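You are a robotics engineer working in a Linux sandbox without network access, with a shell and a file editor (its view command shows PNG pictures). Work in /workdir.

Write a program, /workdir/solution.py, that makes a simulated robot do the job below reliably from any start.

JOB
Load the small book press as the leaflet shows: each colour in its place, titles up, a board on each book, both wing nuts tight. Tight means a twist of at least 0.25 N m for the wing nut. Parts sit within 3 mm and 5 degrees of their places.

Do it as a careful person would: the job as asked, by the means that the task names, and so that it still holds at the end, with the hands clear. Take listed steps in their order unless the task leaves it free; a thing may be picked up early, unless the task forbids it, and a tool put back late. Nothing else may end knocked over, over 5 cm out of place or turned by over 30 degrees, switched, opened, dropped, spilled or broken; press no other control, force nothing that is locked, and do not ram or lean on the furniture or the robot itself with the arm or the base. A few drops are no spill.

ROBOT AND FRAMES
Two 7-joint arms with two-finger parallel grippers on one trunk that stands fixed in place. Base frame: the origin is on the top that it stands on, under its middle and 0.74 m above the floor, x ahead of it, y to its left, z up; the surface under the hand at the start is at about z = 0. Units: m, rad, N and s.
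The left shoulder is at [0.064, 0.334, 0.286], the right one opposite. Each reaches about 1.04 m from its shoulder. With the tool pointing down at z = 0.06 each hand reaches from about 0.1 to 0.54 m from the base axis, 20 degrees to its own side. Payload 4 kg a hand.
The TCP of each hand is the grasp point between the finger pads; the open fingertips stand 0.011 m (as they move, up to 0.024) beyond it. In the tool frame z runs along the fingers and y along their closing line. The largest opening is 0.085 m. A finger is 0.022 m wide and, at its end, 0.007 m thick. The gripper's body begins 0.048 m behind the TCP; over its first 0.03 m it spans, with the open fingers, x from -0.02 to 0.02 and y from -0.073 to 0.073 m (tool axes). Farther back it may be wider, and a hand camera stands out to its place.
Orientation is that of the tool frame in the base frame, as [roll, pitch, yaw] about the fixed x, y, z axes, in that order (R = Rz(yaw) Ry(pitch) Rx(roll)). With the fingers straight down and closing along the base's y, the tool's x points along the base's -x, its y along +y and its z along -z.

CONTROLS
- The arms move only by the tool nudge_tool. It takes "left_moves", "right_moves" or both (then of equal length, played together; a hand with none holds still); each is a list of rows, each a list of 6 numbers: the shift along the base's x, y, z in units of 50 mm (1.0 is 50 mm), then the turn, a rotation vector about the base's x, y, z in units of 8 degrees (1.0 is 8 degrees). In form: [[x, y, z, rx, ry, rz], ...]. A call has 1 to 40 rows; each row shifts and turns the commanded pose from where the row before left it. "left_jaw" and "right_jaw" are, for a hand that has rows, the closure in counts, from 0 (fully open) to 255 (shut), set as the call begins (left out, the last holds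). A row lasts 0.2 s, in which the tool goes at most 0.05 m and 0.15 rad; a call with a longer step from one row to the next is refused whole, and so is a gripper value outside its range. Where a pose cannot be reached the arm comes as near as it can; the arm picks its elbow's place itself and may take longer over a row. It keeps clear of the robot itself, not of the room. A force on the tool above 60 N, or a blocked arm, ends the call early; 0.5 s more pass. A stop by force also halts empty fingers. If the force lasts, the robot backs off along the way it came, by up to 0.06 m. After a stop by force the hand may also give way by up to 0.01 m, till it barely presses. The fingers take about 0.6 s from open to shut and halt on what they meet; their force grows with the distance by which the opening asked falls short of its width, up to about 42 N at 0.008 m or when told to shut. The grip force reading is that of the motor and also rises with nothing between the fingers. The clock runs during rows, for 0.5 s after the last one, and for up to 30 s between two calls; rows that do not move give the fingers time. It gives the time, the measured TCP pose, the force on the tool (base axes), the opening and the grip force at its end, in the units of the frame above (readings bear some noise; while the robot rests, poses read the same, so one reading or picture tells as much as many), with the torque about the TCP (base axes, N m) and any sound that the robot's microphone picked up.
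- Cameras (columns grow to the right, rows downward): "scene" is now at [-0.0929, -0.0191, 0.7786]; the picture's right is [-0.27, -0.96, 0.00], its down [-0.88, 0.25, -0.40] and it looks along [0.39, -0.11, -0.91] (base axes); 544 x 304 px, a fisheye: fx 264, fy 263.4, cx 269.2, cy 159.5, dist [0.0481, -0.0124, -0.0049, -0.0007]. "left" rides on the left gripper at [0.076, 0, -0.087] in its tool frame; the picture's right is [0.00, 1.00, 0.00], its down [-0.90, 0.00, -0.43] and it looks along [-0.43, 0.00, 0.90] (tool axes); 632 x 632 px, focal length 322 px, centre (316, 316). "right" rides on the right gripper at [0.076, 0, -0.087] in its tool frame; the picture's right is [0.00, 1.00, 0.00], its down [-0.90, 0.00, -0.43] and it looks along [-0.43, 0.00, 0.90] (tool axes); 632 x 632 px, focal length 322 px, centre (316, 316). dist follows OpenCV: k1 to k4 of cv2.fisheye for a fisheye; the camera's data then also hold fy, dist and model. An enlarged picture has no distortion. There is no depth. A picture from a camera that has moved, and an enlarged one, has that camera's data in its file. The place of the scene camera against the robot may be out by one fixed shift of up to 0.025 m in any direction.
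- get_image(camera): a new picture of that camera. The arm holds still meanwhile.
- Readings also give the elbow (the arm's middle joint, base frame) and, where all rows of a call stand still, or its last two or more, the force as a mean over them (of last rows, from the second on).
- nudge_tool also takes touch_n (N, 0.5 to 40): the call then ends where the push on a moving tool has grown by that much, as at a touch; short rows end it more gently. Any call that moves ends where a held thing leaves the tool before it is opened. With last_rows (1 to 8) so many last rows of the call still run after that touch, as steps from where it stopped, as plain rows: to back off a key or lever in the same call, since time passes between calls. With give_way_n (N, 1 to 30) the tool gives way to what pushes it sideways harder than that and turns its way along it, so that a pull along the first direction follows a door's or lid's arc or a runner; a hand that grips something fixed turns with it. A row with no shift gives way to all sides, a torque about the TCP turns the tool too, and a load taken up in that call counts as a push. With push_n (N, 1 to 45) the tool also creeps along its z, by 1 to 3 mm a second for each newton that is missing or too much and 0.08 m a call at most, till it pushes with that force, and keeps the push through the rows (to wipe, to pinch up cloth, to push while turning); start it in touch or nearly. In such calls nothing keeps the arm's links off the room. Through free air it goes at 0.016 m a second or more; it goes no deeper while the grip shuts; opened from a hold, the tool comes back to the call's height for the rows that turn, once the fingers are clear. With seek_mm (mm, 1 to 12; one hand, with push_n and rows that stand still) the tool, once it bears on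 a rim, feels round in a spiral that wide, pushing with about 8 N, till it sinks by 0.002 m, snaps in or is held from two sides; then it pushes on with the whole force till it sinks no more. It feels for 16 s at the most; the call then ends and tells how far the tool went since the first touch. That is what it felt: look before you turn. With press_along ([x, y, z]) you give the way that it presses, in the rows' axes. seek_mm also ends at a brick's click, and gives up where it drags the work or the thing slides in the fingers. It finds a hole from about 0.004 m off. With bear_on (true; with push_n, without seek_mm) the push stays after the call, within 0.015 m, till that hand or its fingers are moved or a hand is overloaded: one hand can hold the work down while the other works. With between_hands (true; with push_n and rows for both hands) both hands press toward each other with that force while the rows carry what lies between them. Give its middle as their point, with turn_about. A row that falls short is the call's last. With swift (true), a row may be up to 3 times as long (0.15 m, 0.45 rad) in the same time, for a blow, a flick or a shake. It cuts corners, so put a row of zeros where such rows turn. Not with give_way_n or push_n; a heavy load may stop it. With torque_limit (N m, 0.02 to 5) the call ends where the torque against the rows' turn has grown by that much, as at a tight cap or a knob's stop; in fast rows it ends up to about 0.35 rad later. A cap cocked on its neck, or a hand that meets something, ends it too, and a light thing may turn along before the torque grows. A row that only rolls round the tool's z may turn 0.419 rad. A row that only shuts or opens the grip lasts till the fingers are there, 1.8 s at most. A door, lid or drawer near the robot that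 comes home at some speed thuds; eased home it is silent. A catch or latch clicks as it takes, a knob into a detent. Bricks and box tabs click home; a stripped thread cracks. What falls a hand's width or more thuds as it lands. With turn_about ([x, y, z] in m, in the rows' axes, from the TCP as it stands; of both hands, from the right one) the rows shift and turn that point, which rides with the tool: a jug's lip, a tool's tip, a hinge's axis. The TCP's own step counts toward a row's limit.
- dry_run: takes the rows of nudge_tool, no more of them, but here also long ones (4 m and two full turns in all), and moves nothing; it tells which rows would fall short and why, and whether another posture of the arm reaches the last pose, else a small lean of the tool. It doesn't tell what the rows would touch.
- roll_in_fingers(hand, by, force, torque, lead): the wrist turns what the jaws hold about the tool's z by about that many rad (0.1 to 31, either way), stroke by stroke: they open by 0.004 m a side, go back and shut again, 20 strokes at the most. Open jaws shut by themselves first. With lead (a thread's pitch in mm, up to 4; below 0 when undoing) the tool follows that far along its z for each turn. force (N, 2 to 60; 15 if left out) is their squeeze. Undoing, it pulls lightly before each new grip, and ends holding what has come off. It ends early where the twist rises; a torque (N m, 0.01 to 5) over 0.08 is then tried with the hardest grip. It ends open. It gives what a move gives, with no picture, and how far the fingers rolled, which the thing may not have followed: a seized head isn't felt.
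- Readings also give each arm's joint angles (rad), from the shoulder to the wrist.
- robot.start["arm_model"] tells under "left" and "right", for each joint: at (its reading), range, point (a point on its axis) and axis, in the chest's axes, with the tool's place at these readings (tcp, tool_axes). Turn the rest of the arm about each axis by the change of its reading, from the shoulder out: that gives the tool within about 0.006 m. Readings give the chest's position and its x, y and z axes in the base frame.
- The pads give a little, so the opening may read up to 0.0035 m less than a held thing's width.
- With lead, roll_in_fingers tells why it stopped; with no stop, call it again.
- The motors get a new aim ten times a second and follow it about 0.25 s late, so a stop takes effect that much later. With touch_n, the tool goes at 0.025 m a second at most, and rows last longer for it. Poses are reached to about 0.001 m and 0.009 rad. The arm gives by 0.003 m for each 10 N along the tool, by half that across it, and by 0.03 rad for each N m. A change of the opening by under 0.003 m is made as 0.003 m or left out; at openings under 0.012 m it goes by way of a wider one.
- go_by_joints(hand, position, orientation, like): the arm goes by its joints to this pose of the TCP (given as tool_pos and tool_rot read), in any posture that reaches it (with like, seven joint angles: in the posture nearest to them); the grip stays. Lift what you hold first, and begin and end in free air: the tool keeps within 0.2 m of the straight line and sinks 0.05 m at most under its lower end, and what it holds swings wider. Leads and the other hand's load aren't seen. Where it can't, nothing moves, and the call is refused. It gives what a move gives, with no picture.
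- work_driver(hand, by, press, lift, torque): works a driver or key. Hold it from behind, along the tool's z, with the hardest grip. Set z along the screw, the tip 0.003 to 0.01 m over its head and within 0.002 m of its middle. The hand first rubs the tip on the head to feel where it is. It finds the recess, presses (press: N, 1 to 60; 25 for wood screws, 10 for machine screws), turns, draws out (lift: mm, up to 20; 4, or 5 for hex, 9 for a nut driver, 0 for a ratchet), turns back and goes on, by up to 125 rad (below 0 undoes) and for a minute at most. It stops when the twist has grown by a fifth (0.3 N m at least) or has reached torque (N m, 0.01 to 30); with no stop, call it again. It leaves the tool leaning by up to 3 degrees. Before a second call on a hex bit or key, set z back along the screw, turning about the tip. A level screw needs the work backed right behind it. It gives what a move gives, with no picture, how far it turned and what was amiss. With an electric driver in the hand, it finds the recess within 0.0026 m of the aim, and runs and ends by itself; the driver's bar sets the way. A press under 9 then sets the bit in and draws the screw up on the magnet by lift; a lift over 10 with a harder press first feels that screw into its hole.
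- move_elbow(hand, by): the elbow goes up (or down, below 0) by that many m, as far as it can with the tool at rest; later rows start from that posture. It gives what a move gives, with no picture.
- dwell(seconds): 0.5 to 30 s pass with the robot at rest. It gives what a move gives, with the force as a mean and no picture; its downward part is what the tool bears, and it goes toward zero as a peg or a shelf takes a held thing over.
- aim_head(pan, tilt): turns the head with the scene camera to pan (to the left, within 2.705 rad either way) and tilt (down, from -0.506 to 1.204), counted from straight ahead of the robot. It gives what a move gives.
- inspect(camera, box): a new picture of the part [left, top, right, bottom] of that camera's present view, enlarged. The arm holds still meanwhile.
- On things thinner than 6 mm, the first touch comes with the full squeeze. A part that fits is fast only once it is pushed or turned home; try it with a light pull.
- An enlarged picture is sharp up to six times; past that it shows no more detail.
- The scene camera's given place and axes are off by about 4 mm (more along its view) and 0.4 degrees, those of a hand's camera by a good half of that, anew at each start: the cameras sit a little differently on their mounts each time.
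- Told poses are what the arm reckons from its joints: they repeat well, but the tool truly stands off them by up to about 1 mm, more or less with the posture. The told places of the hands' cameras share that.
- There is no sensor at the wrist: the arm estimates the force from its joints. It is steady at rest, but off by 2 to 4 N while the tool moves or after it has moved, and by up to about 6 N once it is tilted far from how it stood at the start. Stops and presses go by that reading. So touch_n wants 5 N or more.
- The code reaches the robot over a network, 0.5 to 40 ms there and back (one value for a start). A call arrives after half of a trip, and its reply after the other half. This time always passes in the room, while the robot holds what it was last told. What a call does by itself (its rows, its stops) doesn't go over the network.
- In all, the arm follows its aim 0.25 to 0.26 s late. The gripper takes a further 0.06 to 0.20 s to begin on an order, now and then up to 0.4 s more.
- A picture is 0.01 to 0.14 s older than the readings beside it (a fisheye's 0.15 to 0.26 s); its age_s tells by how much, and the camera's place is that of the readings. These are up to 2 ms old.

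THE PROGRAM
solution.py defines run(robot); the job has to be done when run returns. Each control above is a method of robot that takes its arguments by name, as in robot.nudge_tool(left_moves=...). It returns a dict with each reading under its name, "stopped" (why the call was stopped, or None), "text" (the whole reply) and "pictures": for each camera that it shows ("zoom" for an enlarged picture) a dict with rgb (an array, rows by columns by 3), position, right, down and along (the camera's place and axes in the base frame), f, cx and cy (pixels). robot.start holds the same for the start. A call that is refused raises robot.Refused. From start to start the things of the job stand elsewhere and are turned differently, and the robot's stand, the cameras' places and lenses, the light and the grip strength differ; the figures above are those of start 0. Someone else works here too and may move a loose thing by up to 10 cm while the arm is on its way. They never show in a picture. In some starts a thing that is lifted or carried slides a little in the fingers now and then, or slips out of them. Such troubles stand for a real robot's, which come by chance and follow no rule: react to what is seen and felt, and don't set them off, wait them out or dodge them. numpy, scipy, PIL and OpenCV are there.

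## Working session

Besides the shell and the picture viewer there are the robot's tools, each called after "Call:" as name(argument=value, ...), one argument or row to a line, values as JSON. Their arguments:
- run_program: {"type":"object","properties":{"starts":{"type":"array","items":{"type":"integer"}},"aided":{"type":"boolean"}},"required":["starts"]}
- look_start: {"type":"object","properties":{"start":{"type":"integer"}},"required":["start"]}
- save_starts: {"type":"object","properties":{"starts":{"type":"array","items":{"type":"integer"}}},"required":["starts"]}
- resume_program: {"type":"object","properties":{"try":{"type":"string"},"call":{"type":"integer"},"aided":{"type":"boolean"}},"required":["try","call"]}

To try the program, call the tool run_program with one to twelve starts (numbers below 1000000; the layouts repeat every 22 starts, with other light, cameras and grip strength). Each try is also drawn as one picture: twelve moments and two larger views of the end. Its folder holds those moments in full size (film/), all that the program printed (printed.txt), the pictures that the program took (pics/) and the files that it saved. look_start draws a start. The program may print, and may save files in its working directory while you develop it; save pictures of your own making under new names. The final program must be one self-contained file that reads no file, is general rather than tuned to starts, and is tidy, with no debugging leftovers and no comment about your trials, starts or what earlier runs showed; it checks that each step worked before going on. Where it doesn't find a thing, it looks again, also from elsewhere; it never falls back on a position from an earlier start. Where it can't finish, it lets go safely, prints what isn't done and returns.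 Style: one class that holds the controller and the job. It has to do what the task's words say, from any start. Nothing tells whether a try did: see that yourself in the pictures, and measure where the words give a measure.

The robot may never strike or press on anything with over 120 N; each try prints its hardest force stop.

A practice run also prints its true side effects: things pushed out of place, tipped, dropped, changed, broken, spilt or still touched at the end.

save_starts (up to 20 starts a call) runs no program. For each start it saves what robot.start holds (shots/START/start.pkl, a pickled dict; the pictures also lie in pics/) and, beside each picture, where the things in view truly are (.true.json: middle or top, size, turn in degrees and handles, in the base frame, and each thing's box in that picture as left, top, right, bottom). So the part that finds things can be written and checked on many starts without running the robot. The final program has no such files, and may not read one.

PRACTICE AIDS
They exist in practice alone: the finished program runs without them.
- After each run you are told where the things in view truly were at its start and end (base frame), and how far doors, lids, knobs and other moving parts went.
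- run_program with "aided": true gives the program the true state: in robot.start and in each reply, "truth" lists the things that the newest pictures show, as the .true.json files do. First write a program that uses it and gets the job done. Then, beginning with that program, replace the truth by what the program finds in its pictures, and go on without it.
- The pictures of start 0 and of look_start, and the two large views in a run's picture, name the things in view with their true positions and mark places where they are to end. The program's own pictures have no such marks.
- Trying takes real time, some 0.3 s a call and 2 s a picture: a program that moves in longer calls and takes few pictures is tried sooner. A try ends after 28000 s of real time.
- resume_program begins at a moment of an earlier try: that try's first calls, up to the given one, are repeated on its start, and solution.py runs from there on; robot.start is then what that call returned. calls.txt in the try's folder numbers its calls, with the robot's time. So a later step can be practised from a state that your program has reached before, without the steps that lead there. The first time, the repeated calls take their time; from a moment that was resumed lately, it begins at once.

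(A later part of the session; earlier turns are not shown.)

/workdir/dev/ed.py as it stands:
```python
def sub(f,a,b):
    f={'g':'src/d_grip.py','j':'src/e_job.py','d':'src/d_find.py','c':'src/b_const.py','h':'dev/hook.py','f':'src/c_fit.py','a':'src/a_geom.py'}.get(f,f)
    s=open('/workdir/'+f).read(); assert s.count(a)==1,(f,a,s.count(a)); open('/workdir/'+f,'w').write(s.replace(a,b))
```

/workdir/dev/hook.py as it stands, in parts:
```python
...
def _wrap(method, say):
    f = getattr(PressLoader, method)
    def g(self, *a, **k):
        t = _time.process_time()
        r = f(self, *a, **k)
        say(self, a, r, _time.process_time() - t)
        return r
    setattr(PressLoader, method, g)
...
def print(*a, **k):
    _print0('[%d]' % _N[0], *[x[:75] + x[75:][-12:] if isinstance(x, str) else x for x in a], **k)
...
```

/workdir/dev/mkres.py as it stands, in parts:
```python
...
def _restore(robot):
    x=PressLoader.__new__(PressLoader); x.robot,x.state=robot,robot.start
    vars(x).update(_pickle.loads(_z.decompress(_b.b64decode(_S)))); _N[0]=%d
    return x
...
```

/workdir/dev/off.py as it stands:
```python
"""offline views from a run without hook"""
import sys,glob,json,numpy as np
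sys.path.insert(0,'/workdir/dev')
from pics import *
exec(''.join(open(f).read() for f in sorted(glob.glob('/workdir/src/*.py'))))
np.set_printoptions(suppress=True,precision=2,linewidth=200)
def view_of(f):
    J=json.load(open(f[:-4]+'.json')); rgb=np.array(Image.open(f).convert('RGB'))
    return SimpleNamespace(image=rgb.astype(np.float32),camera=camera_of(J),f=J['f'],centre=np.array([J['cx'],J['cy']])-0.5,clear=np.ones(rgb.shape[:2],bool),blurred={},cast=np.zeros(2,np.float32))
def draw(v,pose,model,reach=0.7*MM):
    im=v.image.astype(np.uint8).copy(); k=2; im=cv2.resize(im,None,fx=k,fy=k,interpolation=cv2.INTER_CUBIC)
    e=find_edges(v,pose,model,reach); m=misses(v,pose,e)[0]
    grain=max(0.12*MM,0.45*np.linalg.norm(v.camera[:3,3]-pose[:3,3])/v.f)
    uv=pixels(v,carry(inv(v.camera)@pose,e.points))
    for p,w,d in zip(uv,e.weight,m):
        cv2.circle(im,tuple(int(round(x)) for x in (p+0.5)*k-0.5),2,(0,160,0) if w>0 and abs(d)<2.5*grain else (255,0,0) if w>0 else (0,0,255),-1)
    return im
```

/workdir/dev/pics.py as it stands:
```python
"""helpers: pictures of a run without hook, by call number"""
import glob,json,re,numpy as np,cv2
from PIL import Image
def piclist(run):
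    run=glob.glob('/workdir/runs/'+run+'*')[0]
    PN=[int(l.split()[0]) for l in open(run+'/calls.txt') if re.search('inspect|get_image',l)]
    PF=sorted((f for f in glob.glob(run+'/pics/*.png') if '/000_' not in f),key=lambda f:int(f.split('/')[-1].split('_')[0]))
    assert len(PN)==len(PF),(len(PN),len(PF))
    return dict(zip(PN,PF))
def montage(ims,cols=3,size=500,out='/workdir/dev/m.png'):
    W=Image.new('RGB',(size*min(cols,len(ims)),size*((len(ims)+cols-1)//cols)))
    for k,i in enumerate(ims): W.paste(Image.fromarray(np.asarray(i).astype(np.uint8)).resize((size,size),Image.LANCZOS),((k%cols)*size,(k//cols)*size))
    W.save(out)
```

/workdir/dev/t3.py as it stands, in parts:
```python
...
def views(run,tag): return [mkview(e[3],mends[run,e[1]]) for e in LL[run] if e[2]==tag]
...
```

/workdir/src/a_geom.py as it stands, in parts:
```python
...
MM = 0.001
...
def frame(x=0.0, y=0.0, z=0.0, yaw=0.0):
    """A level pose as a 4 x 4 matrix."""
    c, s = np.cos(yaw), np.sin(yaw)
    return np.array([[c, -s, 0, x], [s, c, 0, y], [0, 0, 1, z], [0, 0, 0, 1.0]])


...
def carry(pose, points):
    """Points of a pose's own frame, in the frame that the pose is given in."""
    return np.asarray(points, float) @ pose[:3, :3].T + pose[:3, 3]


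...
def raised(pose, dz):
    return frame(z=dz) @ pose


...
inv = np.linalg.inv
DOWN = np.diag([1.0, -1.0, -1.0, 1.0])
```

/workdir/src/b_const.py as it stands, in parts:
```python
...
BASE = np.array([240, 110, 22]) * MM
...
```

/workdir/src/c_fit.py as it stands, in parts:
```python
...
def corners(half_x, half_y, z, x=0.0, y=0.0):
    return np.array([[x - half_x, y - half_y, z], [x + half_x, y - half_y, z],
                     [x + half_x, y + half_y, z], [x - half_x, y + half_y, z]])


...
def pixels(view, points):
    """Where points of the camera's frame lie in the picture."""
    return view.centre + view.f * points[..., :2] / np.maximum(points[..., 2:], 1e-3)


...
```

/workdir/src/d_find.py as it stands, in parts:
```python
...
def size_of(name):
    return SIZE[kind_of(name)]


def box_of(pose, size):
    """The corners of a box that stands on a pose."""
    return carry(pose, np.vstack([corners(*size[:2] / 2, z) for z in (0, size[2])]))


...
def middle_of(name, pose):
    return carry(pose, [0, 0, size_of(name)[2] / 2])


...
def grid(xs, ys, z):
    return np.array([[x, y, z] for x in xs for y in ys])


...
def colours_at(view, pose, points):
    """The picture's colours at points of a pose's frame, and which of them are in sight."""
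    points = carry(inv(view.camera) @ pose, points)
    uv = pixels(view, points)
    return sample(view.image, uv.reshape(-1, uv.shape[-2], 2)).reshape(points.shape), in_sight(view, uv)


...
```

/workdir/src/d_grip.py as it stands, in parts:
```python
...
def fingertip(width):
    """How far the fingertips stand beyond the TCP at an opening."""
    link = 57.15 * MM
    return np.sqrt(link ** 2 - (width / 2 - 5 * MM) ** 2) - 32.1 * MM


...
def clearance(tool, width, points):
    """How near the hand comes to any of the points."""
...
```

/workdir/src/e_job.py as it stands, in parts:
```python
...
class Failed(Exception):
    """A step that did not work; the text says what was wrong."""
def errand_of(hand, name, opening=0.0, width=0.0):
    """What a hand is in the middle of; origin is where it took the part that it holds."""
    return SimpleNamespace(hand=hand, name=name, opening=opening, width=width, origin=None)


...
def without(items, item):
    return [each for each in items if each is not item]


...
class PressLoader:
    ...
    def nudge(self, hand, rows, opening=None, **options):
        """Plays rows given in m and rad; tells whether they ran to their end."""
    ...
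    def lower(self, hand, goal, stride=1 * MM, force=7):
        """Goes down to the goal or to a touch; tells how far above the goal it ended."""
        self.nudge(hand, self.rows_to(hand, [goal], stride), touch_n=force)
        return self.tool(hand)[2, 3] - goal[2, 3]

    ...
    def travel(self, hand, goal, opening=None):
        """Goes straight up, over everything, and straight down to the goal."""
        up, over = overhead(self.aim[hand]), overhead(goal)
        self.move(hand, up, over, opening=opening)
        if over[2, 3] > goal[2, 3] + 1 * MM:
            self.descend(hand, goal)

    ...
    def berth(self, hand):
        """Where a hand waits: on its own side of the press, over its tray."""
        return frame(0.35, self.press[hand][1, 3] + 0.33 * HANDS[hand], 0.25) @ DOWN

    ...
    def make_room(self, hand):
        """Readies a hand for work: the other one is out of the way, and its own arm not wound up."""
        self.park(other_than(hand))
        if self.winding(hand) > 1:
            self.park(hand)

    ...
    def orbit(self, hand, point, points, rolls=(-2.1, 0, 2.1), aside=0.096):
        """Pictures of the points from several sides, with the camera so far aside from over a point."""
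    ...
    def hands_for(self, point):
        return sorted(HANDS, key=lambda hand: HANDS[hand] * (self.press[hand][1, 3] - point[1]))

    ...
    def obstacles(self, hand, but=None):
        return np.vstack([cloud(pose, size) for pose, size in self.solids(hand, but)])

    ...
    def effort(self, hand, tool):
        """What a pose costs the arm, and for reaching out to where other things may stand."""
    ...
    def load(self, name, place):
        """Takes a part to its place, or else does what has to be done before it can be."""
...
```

View /workdir/dev/m.png

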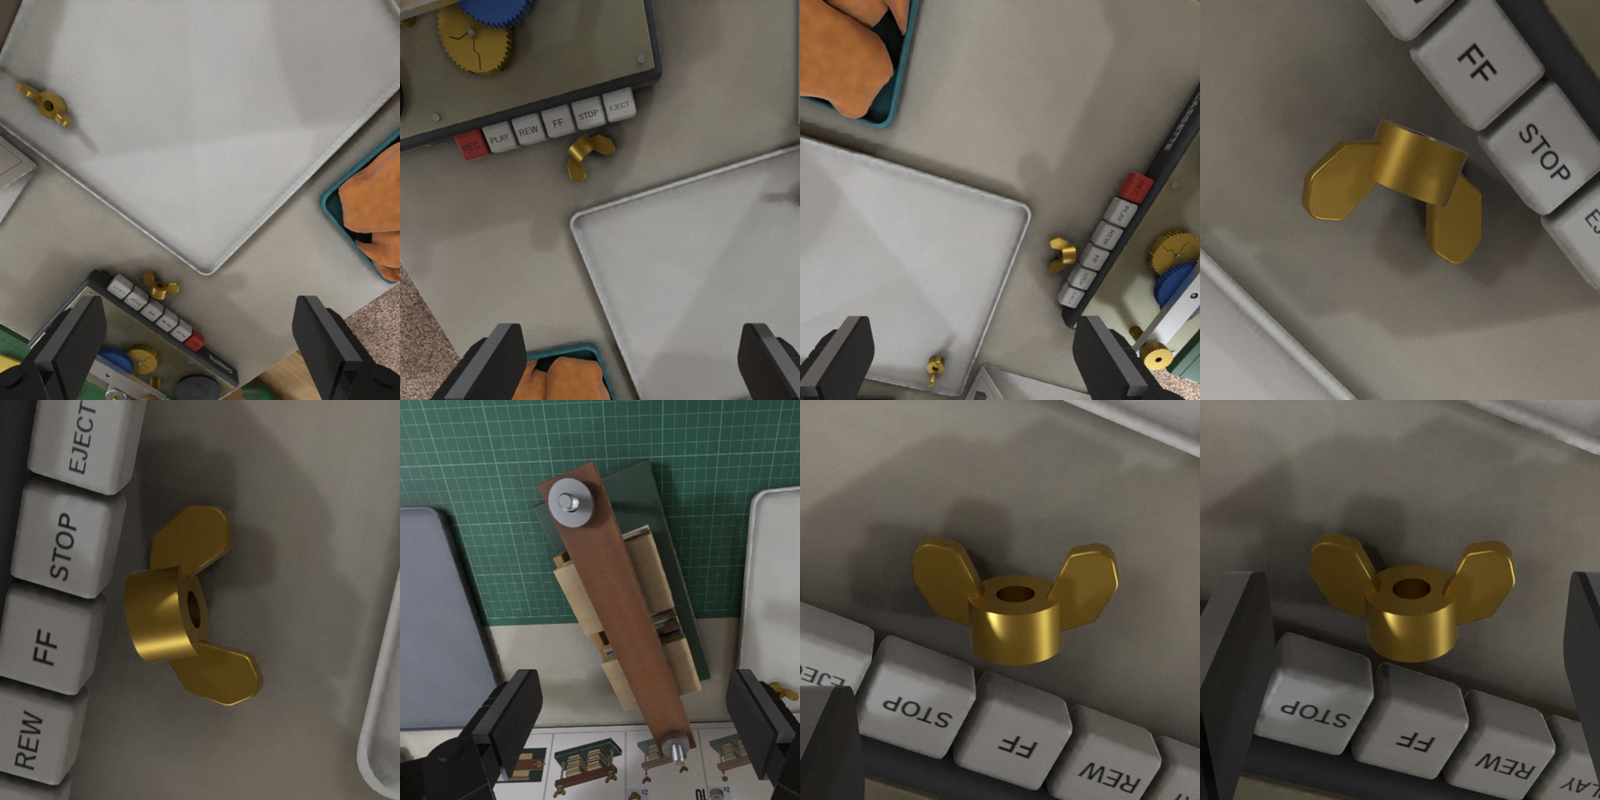

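```bash
cd /workdir && cat dev/mkres.py; cat dev/x1.py | head -30; python - <<'E'
import pickle,numpy as np
L=pickle.load(open('runs/053_start87/log.pkl','rb'))
print([(k,L['snap']['at',k]) for k in L['snap'] if isinstance(k,int) and k>500])
E
```

```text
"""mkres.py RUN CALL [exp.py]: solution.py that resumes from the snapshot taken at that call"""
import sys,pickle,glob,base64,zlib,os
run=glob.glob('/workdir/runs/'+sys.argv[1]+'*')[0]
D=pickle.load(open(run+'/log.pkl','rb'))
if len(sys.argv)<3:
    print([(k[1],v) for k,v in D['snap'].items() if isinstance(k,tuple)]); sys.exit()
n=int(sys.argv[2])
src=''.join(open(f).read() for f in sorted(glob.glob('/workdir/src/*.py')))+open('/workdir/dev/hook.py').read()
src+='\nimport base64 as _b, zlib as _z\n_S=%r\n'%base64.b64encode(zlib.compress(D['snap'][n])).decode()
src+='''
def _restore(robot):
    x=PressLoader.__new__(PressLoader); x.robot,x.state=robot,robot.start
    vars(x).update(_pickle.loads(_z.decompress(_b.b64decode(_S)))); _N[0]=%d
    return x
def _run0(robot):
    _restore(robot).work()
'''%n
if len(sys.argv)>3: src+=open(sys.argv[3]).read()
open('/workdir/solution.py','w').write(src)
def tops(r):
    T=r['truth']; T=T['things'] if isinstance(T,dict) else T
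    return ' '.join('%d,%d'%tuple(np.rint(np.array(t['centre'][:2])*1e3)) for t in sorted(T,key=lambda t:(t['centre'][0]>0.335,-t['centre'][2])) if t['centre'][2]>0.08 and t['name'] in('pressing board','miniature book'))
for _m in ('run_down','pull_tight'): _wrap(_m,lambda s,a,r,t:_NOTES.append('%.0fs %s'%(s.state['clock'],tops(s.robot.get_image(camera='scene')))))
def _run0(robot):
    x=_restore(robot,17,533)
    x.tighten()
[(510, 'recover'), (528, 'load'), (592, 'load'), (600, 'recover'), (608, 'load'), (616, 'recover'), (624, 'load'), (632, 'recover'), (640, 'load'), (648, 'recover'), (656, 'load')]
```

```bash
cd /workdir && python - <<'E'
import sys; sys.path.insert(0,'dev')
from ed import sub
sub('j','''    def make_way(self, part):
''','''    def drag(self, part):
        """Draws a part toward its tray with the shut fingers on its top, away from what keeps a grip off it."""
        middle, top = middle_of(part.name, part.pose), box_of(part.pose, size_of(part.name))[:, 2].max()
        hand = self.hands_for(middle)[0]
        x, y, _ = self.berth(hand)[:3, 3] - middle
        heading = np.arctan2(y, x)
        goal = min((frame(*middle[:2], top + fingertip(0), heading + turn) @ DOWN for turn in (-np.pi / 2, np.pi / 2)),
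                   key=lambda goal: self.effort(hand, goal))
        if middle[2] > BASE[2] or clearance(goal, 0, self.obstacles(hand, part)) < 2 * MM:
            raise Failed(f"there is no way to grip the {part.name}")
        self.make_room(hand)
        self.errand, self.loose = errand_of(hand, part.name), without(self.loose, part)
        self.travel(hand, raised(goal, 0.02), 0)
        if self.lower(hand, raised(goal, middle[2] - top), 2 * MM) > top - middle[2] + 3 * MM:
            raise Failed(f"the fingers met something over the {part.name}")
        self.nudge(hand, [[2 * MM * np.cos(heading), 2 * MM * np.sin(heading), 0, 0, 0, 0]] * 10, push_n=8)

    def make_way(self, part):
''')
sub('j','''            self.blocked = []
            raise Failed(f"there is no way to grip the {part.name}")

    # ---''','''            self.blocked = []
            self.drag(part)

    # ---''')
E
cat > dev/x5.py <<'E'
def nuts(r):
    T=r['truth']; T=T['things'] if isinstance(T,dict) else T
    return [(t['name'],np.round(t['centre'],3).tolist()) for t in T if t['name']=='wing nut' and t['centre'][2]<0.05]
_wrap('drag',lambda s,a,r,t:print('drag',s.state['left_tool_pos'],s.state['left_contact_force'],s.state['stopped'],nuts(s.robot.get_image(camera='left'))))
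E
python dev/mkres.py 053_start87 608 dev/x5.py
```

```text
(no output)
```

Call:
resume_program(
  try="053_start87",
  call=608,
  aided=true,
)

```text
start 87: the program ran to its end; ended at 1667 s after 218 calls; force stops 0; side effects: none; picture: runs/054_start87/film.png
truly, at the start (base frame, m): small book press middle [0.313, -0.1, 0.066], turned -162.0 degrees; miniature book middle [0.357, 0.157, 0.011], turned -85.0 degrees; pressing board middle [0.272, -0.328, 0.009], turned -92.0 degrees; miniature book middle [0.254, 0.233, 0.011], turned -90.0 degrees; pressing board middle [0.272, -0.41, 0.009], turned -89.0 degrees; miniature book middle [0.264, 0.069, 0.011], turned -86.0 degrees; pressing board middle [0.272, -0.492, 0.009], turned -87.0 degrees; miniature book middle [0.362, 0.075, 0.011], turned -85.0 degrees; pressing board middle [0.37, -0.328, 0.009], turned -92.0 degrees; miniature book middle [0.259, 0.151, 0.011], turned -90.0 degrees; pressing board middle [0.37, -0.41, 0.009], turned -89.0 degrees; miniature book middle [0.352, 0.239, 0.011], turned -86.0 degrees; pressing board middle [0.37, -0.492, 0.009], turned -87.0 degrees; press beam middle [0.453, -0.41, 0.013], turned -90.0 degrees; steel collar middle [0.435, 0.187, 0.009], turned -87.0 degrees; steel collar middle [0.438, 0.137, 0.009], turned -87.0 degrees
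truly, at the end (base frame, m): small book press middle [0.313, -0.1, 0.066], turned -162.0 degrees; pressing board middle [0.274, -0.113, 0.086], turned 18.0 degrees; pressing board middle [0.354, -0.086, 0.086], turned 18.0 degrees; miniature book middle [0.273, -0.114, 0.052], turned -162.0 degrees; pressing board middle [0.274, -0.113, 0.04], turned 18.0 degrees; miniature book middle [0.273, -0.113, 0.075], turned -162.0 degrees; pressing board middle [0.274, -0.112, 0.063], turned 18.0 degrees; press beam middle [0.314, -0.1, 0.099], turned 18.0 degrees; steel collar middle [0.217, -0.132, 0.113], turned -129.0 degrees; wing nut middle [0.513, 0.264, 0.009], turned -57.0 degrees; wing nut middle [0.41, -0.068, 0.133], turned 106.0 degrees; cracked gear middle [0.603, 0.309, 0.038], turned -90.0 degrees; bridge bar middle [0.625, 0.285, 0.058], turned -90.0 degrees; thumb nut middle [0.625, 0.22, 0.068], turned -90.0 degrees; cassette player middle [0.616, 0.32, 0.036], turned -90.0 degrees; book tray middle [0.342, 0.156, 0.005], turned -87.0 degrees
[616] Setback: the fingers met something beside the nut.
[624] rearrange nut False
[630] drag [0.5001, 0.2613, 0.0385] [1.0, -0.1, 0.7] None []
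[642] hunt nut [0.5   0.262] 6s [([0.522, 0.27, 0.017], 124, 0.88)]
[658] Setback: the nut is not in the fingers.
[670] hunt nut [0.516 0.266] 6s [([0.522, 0.27, 0.017], 124, 0.88)]
[686] Setback: the nut is not in the fingers.
[698] hunt nut [0.516 0.266] 5s [([0.522, 0.27, 0.017], 124, 0.88)]
[714] Setback: the nut is not in the fingers.
[726] hunt nut [0.517 0.266] 5s [([0.522, 0.27, 0.017], 124, 0.88)]
[742] Setback: the nut is not in the fingers.
[754] hunt nut [0.516 0.265] 5s [([0.522, 0.27, 0.017], 124, 0.89)]
[770] Setback: the nut is not in the fingers.
[782] hunt nut [0.517 0.266] 6s [([0.522, 0.27, 0.017], 124, 0.88)]
[798] Setback: the nut is not in the fingers.
[810] hunt nut [0.516 0.266] 6s [([0.522, 0.27, 0.016], 124, 0.87)]
[826] Setback: the nut is not in the fingers.
 least confirms [(0.85, 'nut', 613), (0.85, 'nut', 616), (0.87, 'nut', 656), (0.87, 'nut', 712)]
calls 826 cpu 54
```

```bash
cd /workdir && python - <<'E'
import pickle,numpy as np,sys
sys.path.insert(0,'dev')
L=pickle.load(open('runs/054_start87/log.pkl','rb'))
for n,name,a,r in L['log']:
    if (625<=n<=631 or 652<=n<=660) and isinstance(r,dict):
        print(n,name,{k:(len(v) if isinstance(v,list) else v) for k,v in a.items()},r.get('left_tool_pos'),r.get('left_tool_rot'),r.get('left_contact_force'),r.get('left_grip_width'),r.get('left_grip_force'),(r.get('stopped') or '')[:70])
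from pics import *
import glob
F=sorted(glob.glob('runs/054_start87/pics/*.png'))
print([f.split('/')[-1] for f in F[:30]])
E
```

```text
625 nudge_tool {'left_moves': 24, 'left_jaw': 255} [0.5196, 0.2663, 0.1897] [3.14, -0.003, -1.367] [1.1, -0.5, 1.8] 0.0 23.6 
626 nudge_tool {'left_moves': 2} [0.5195, 0.266, 0.1898] [-3.141, -0.003, -1.367] [1.1, -0.6, 1.7] 0.0 24.0 
627 nudge_tool {'left_moves': 25, 'touch_n': 10} [0.5204, 0.2651, 0.0722] [-3.138, 0.005, -1.365] [1.2, -0.2, 1.4] 0.0 24.0 
628 nudge_tool {'left_moves': 20, 'touch_n': 7} [0.5199, 0.2652, 0.044] [-3.138, 0.005, -1.365] [0.4, 0.6, 1.8] 0.0 24.0 stopped in row 18 (left hand): the force on the tool changed by as muc
629 nudge_tool {'left_moves': 10, 'push_n': 8} [0.5001, 0.2613, 0.0385] [-3.138, 0.005, -1.365] [1.0, -0.1, 0.7] 0.0 24.3 
630 get_image {'camera': 'left'} None None None None None 
631 nudge_tool {'left_moves': 3, 'left_jaw': 255} [0.5003, 0.2614, 0.0387] [-3.138, 0.005, -1.365] [0.9, -0.2, 0.7] 0.0 24.1 
652 nudge_tool {'left_moves': 20, 'touch_n': 10} [0.5083, 0.2613, 0.0952] [3.14, -0.326, 0.581] [1.1, -1.0, 2.8] 0.0572 0.1 
653 inspect {'camera': 'left', 'box': 4} None None None None None 
654 nudge_tool {'left_moves': 2} [0.5083, 0.2613, 0.0954] [3.126, -0.325, 0.586] [0.7, -2.2, 2.8] 0.0572 0.0 
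655 nudge_tool {'left_moves': 19, 'touch_n': 7} [0.5082, 0.2609, 0.0419] [3.137, -0.328, 0.574] [-0.7, -0.3, 3.6] 0.0572 0.0 stopped in row 16 (left hand): the force on the tool changed by as muc
656 inspect {'camera': 'left', 'box': 4} None None None None None 
657 nudge_tool {'left_moves': 2} [0.5083, 0.2608, 0.0437] [3.136, -0.326, 0.574] [0.3, -0.8, 2.1] 0.0572 0.1 
658 nudge_tool {'left_moves': 3, 'left_jaw': 145} [0.5083, 0.2608, 0.0437] [3.136, -0.326, 0.574] [0.1, -0.9, 2.1] 0.0365 0.1 
659 nudge_tool {'left_moves': 3, 'left_jaw': 85} [0.5083, 0.2608, 0.0437] [3.136, -0.326, 0.574] [0.3, -0.9, 2.1] 0.0572 0.0 
660 nudge_tool {'left_moves': 5} [0.508, 0.261, 0.1139] [3.134, -0.326, 0.574] [1.0, 0.2, 1.3] 0.0572 0.0 
['666_zoom.png', '671_zoom.png', '674_zoom.png', '678_zoom.png', '680_zoom.png', '682_zoom.png', '689_left.png', '693_zoom.png', '695_zoom.png', '697_zoom.png', '699_zoom.png', '701_zoom.png', '703_zoom.png', '705_zoom.png', '707_zoom.png', '712_zoom.png', '716_zoom.png', '722_zoom.png', '724_zoom.png', '726_zoom.png', '728_zoom.png', '730_zoom.png', '732_zoom.png', '734_zoom.png', '736_zoom.png', '741_zoom.png', '744_zoom.png', '751_zoom.png', '753_zoom.png', '755_zoom.png']
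```

```bash
cd /workdir && python - <<'E'
import sys
sys.path.insert(0,'dev')
from pics import *
montage([Image.open('runs/054_start87/pics/%s.png'%n).convert('RGB') for n in ('695_zoom','699_zoom','701_zoom','712_zoom','716_zoom','689_left')],cols=3,size=480)
E
```

```text
(no output)
```

View /workdir/dev/m.png

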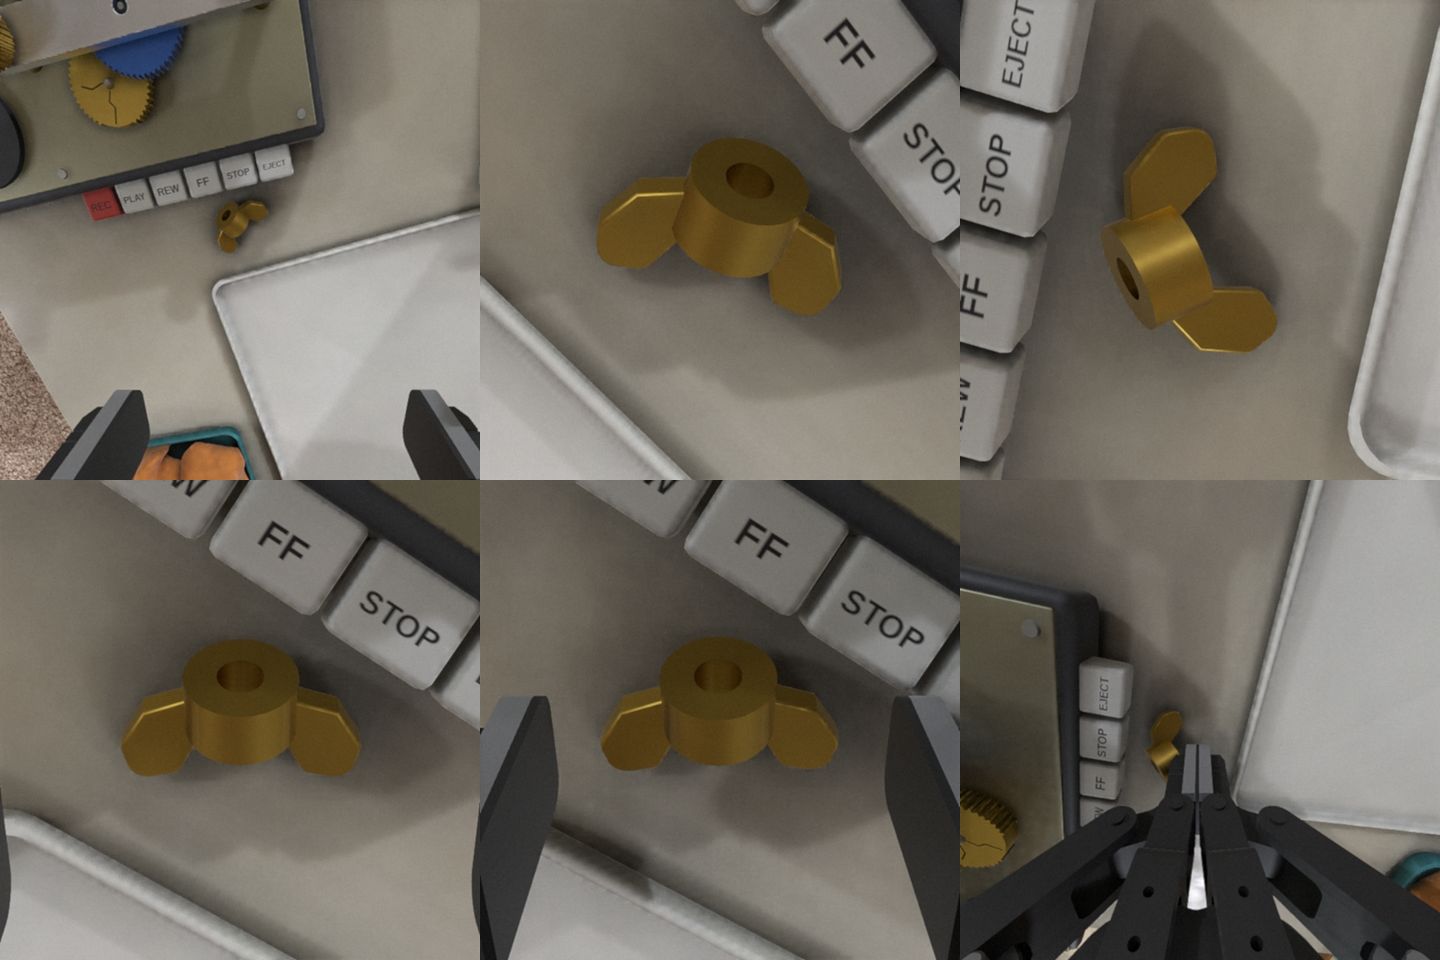

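```bash
cd /workdir && cp old/src_0830/e_job.py src/e_job.py && cat > dev/x5.py <<'E'
def _run0(robot):
    x=_restore(robot); out=[]
    for p in ([0.522,0.267],[0.50,0.07],[0.48,-0.15],[0.2,0.0],[0.33,0.33],[0.17,0.14]):
        p=np.array(p)
        out.append((p,x.orbit('left',p,corners(0.07,0.07,0.02,*p),aside=0.03)))
    for p in ([0.51,-0.40],[0.33,-0.58]):
        p=np.array(p)
        out.append((p,x.orbit('right',p,corners(0.07,0.07,0.02,*p),aside=0.03)))
    for p,V in out:
        for v in V: v.image=v.image.astype(np.uint8)
    _pickle.dump(out,open('views.pkl','wb'))
E
python dev/mkres.py 053_start87 608 dev/x5.py
```

```text
(no output)
```

Call:
resume_program(
  try="053_start87",
  call=608,
)

```text
start 87: the program ran to its end; ended at 1303 s after 52 calls; force stops 0; side effects: none; picture: runs/055_start87/film.png
truly, at the start (base frame, m): small book press middle [0.313, -0.1, 0.066], turned -162.0 degrees; miniature book middle [0.357, 0.157, 0.011], turned -85.0 degrees; pressing board middle [0.272, -0.328, 0.009], turned -92.0 degrees; miniature book middle [0.254, 0.233, 0.011], turned -90.0 degrees; pressing board middle [0.272, -0.41, 0.009], turned -89.0 degrees; miniature book middle [0.264, 0.069, 0.011], turned -86.0 degrees; pressing board middle [0.272, -0.492, 0.009], turned -87.0 degrees; miniature book middle [0.362, 0.075, 0.011], turned -85.0 degrees; pressing board middle [0.37, -0.328, 0.009], turned -92.0 degrees; miniature book middle [0.259, 0.151, 0.011], turned -90.0 degrees; pressing board middle [0.37, -0.41, 0.009], turned -89.0 degrees; miniature book middle [0.352, 0.239, 0.011], turned -86.0 degrees; pressing board middle [0.37, -0.492, 0.009], turned -87.0 degrees; press beam middle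 [0.453, -0.41, 0.013], turned -90.0 degrees; steel collar middle [0.435, 0.187, 0.009], turned -87.0 degrees; steel collar middle [0.438, 0.137, 0.009], turned -87.0 degrees
truly, at the end (base frame, m): small book press middle [0.313, -0.1, 0.066], turned -162.0 degrees; miniature book middle [0.353, -0.087, 0.029], turned -162.0 degrees; pressing board middle [0.354, -0.087, 0.063], turned 18.0 degrees; miniature book middle [0.274, -0.113, 0.029], turned -162.0 degrees; pressing board middle [0.274, -0.113, 0.086], turned 18.0 degrees; miniature book middle [0.353, -0.086, 0.052], turned -162.0 degrees; pressing board middle [0.354, -0.086, 0.086], turned 18.0 degrees; miniature book middle [0.273, -0.114, 0.052], turned -162.0 degrees; pressing board middle [0.274, -0.113, 0.04], turned 18.0 degrees; miniature book middle [0.355, -0.086, 0.075], turned -162.0 degrees; pressing board middle [0.354, -0.087, 0.04], turned 18.0 degrees; miniature book middle [0.273, -0.113, 0.075], turned -162.0 degrees; pressing board middle [0.274, -0.112, 0.063], turned 18.0 degrees; press beam middle [0.314, -0.1, 0.099], turned 18.0 degrees; steel collar middle [0.41, -0.069, 0.113], turned -98.0 degrees; steel collar middle [0.217, -0.132, 0.113], turned -129.0 degrees
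 least confirms []
calls 660 cpu 1
```

```bash
cd /workdir && cat > dev/t60.py <<'E'
exec(open('/workdir/dev/off.py').read())
import pickle,time
from pics import montage
D=pickle.load(open('/workdir/runs/055_start87/views.pkl','rb'))
def relief(views, point, half, grain=0.6*MM):
    steps, heights = np.arange(-half, half, grain), np.arange(0, 0.1, 2.5*MM)
    sheet = grid(point[0] + steps, point[1] + steps, 0).reshape(len(steps), -1, 3)
    agreement = []
    for z in heights:
        tones = []
        for view in views:
            rgb, seen = colours_at(view, frame(z=z), sheet)
            tone = np.log(rgb + 20)
            tones.append((cv2.GaussianBlur(tone, (0, 0), 1) - cv2.GaussianBlur(tone, (0, 0), 3)) * seen[..., None])
        common, total = np.mean(tones, 0) ** 2, np.mean(np.square(tones), 0)
        common, total = (cv2.GaussianBlur(each.mean(-1), (0, 0), SG) for each in (common, total))
        agreement.append(common / (total + EPS ** 2))
    agreement=np.array(agreement)
    return sheet, heights[agreement.argmax(0)], agreement.max(0), agreement
SG=3; EPS=0.008; TH=0.8
ims=[]
for p,V in D:
    for v in V: v.image=v.image.astype(np.float32)
    t=time.time(); sheet,h,a,A=relief(V,p,0.07); print(time.time()-t)
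    rgb,seen=colours_at(V[1],frame(z=0.02),sheet)
    ims.append(rgb)
    col=cv2.applyColorMap(np.clip(h/0.08*255,0,255).astype(np.uint8),cv2.COLORMAP_JET)[...,::-1]
    ims.append(np.where((a>TH)[...,None],col,40))
montage(ims,cols=4,size=400)
E
python dev/t60.py
```

```text
0.9093618392944336
0.8859028816223145
0.8118362426757812
0.8326878547668457
0.8138418197631836
0.7874166965484619
0.8222715854644775
0.8090481758117676
```

View /workdir/dev/m.png

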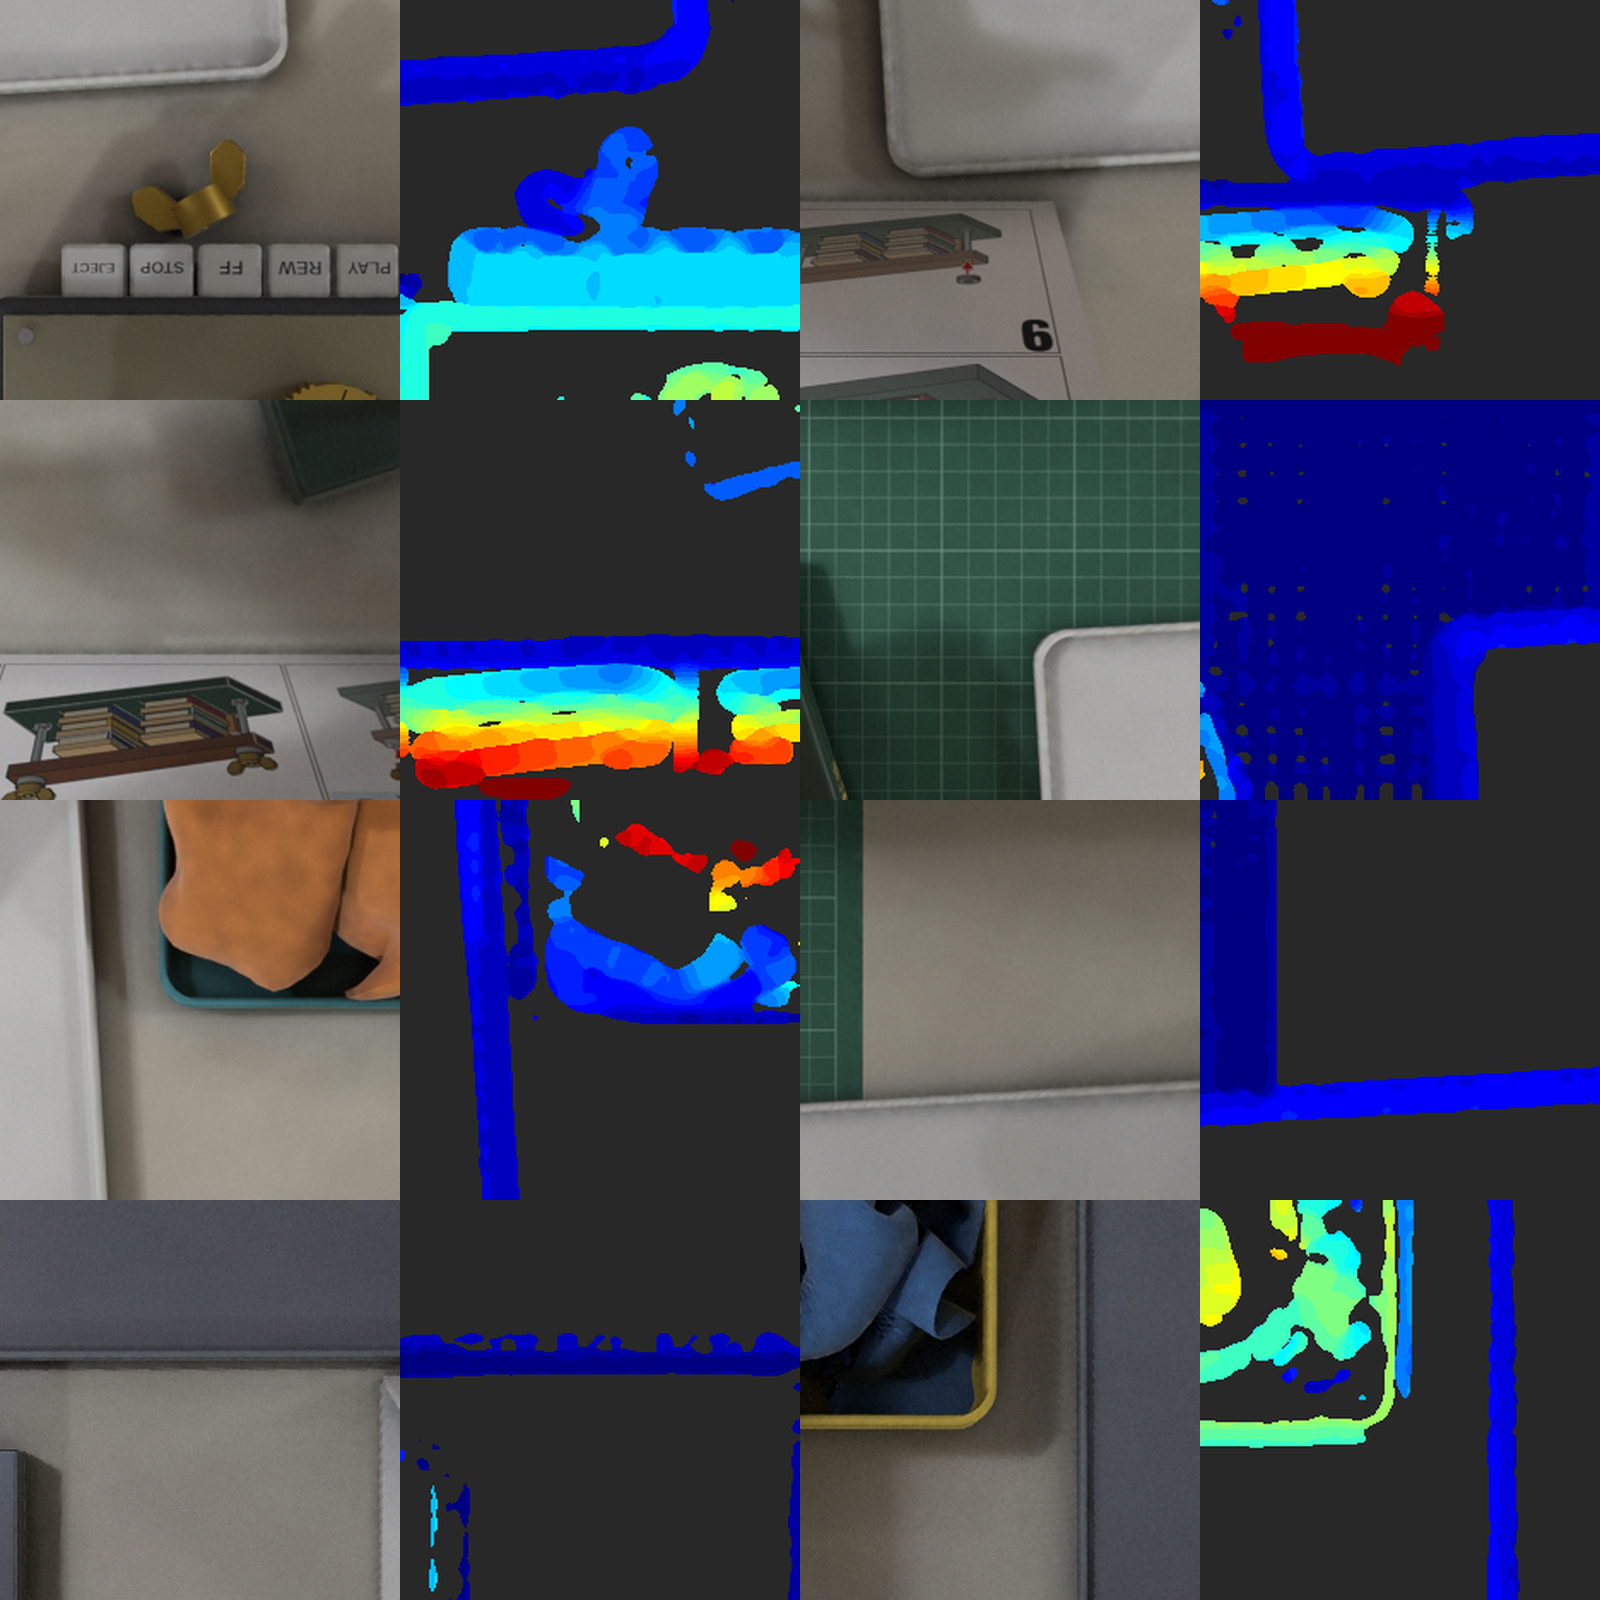

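```bash
cd /workdir && python - <<'E'
import sys; sys.path.insert(0,'dev')
from ed import sub
sub('d','''

# ---------------------------------------------------------------- measuring a part
''','''

def relief(views, middle, half):
    """Points on the edges of whatever stands within half of middle. An edge lies at the height at
    which the pictures, laid on a level plane, agree best."""
    steps = np.arange(-half, half, 0.6 * MM)
    sheet = grid(middle[0] + steps, middle[1] + steps, 0).reshape(len(steps), -1, 3)
    best, heights, crisp = np.zeros((3, len(steps), len(steps)))
    for z in np.arange(0, 0.1, 2.5 * MM):
        tones = []
        for rgb, seen in (colours_at(view, frame(z=z), sheet) for view in views):
            fine, coarse = (cv2.GaussianBlur(np.log(rgb + 20), (0, 0), blur) for blur in (1, 3))
            tones.append((fine - coarse) * seen[..., None])
        common = np.mean(tones, 0)
        shared, total = (cv2.GaussianBlur(each.mean(-1), (0, 0), 3) for each in (common ** 2, np.mean(np.square(tones), 0)))
        agreement, slope = shared / (total + 0.008 ** 2), np.square(np.gradient(common, axis=(0, 1))).sum((0, 3))
        better = agreement > best
        best[better], heights[better], crisp[better] = agreement[better], z, (slope > cv2.blur(slope, (15, 15)))[better]
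    return np.dstack([sheet[..., :2], heights])[(best > 0.8) & (crisp > 0)]


# ---------------------------------------------------------------- measuring a part
''')
E
cat > dev/t61.py <<'E'
exec(open('/workdir/dev/off.py').read())
import pickle,time
from pics import montage
D=pickle.load(open('/workdir/runs/055_start87/views.pkl','rb'))
ims=[]
for p,V in [D[k] for k in (0,1,4,7)]:
    for v in V: v.image=v.image.astype(np.float32)
    t=time.time(); P=relief(V,p,0.07); print(time.time()-t,len(P),(P[:,2]>0.012).sum())
    P=P[P[:,2]>0.012]
    im=V[1].image.copy().astype(np.uint8)
    uv=np.rint(pixels(V[1],carry(inv(V[1].camera),P))).astype(int)
    col=cv2.applyColorMap(np.clip(P[:,2]/0.08*255,0,255).astype(np.uint8)[None],cv2.COLORMAP_JET)[0,:,::-1]
    for (u,v),c in zip(uv,col): cv2.circle(im,(int(u),int(v)),1,c.tolist(),-1)
    ims.append(im)
montage(ims,cols=2,size=600)
E
python dev/t61.py
```

```text
1.0380146503448486 5536 4221
0.9441168308258057 4610 2563
0.9675366878509521 3377 1363
1.0598373413085938 3279 2024
```

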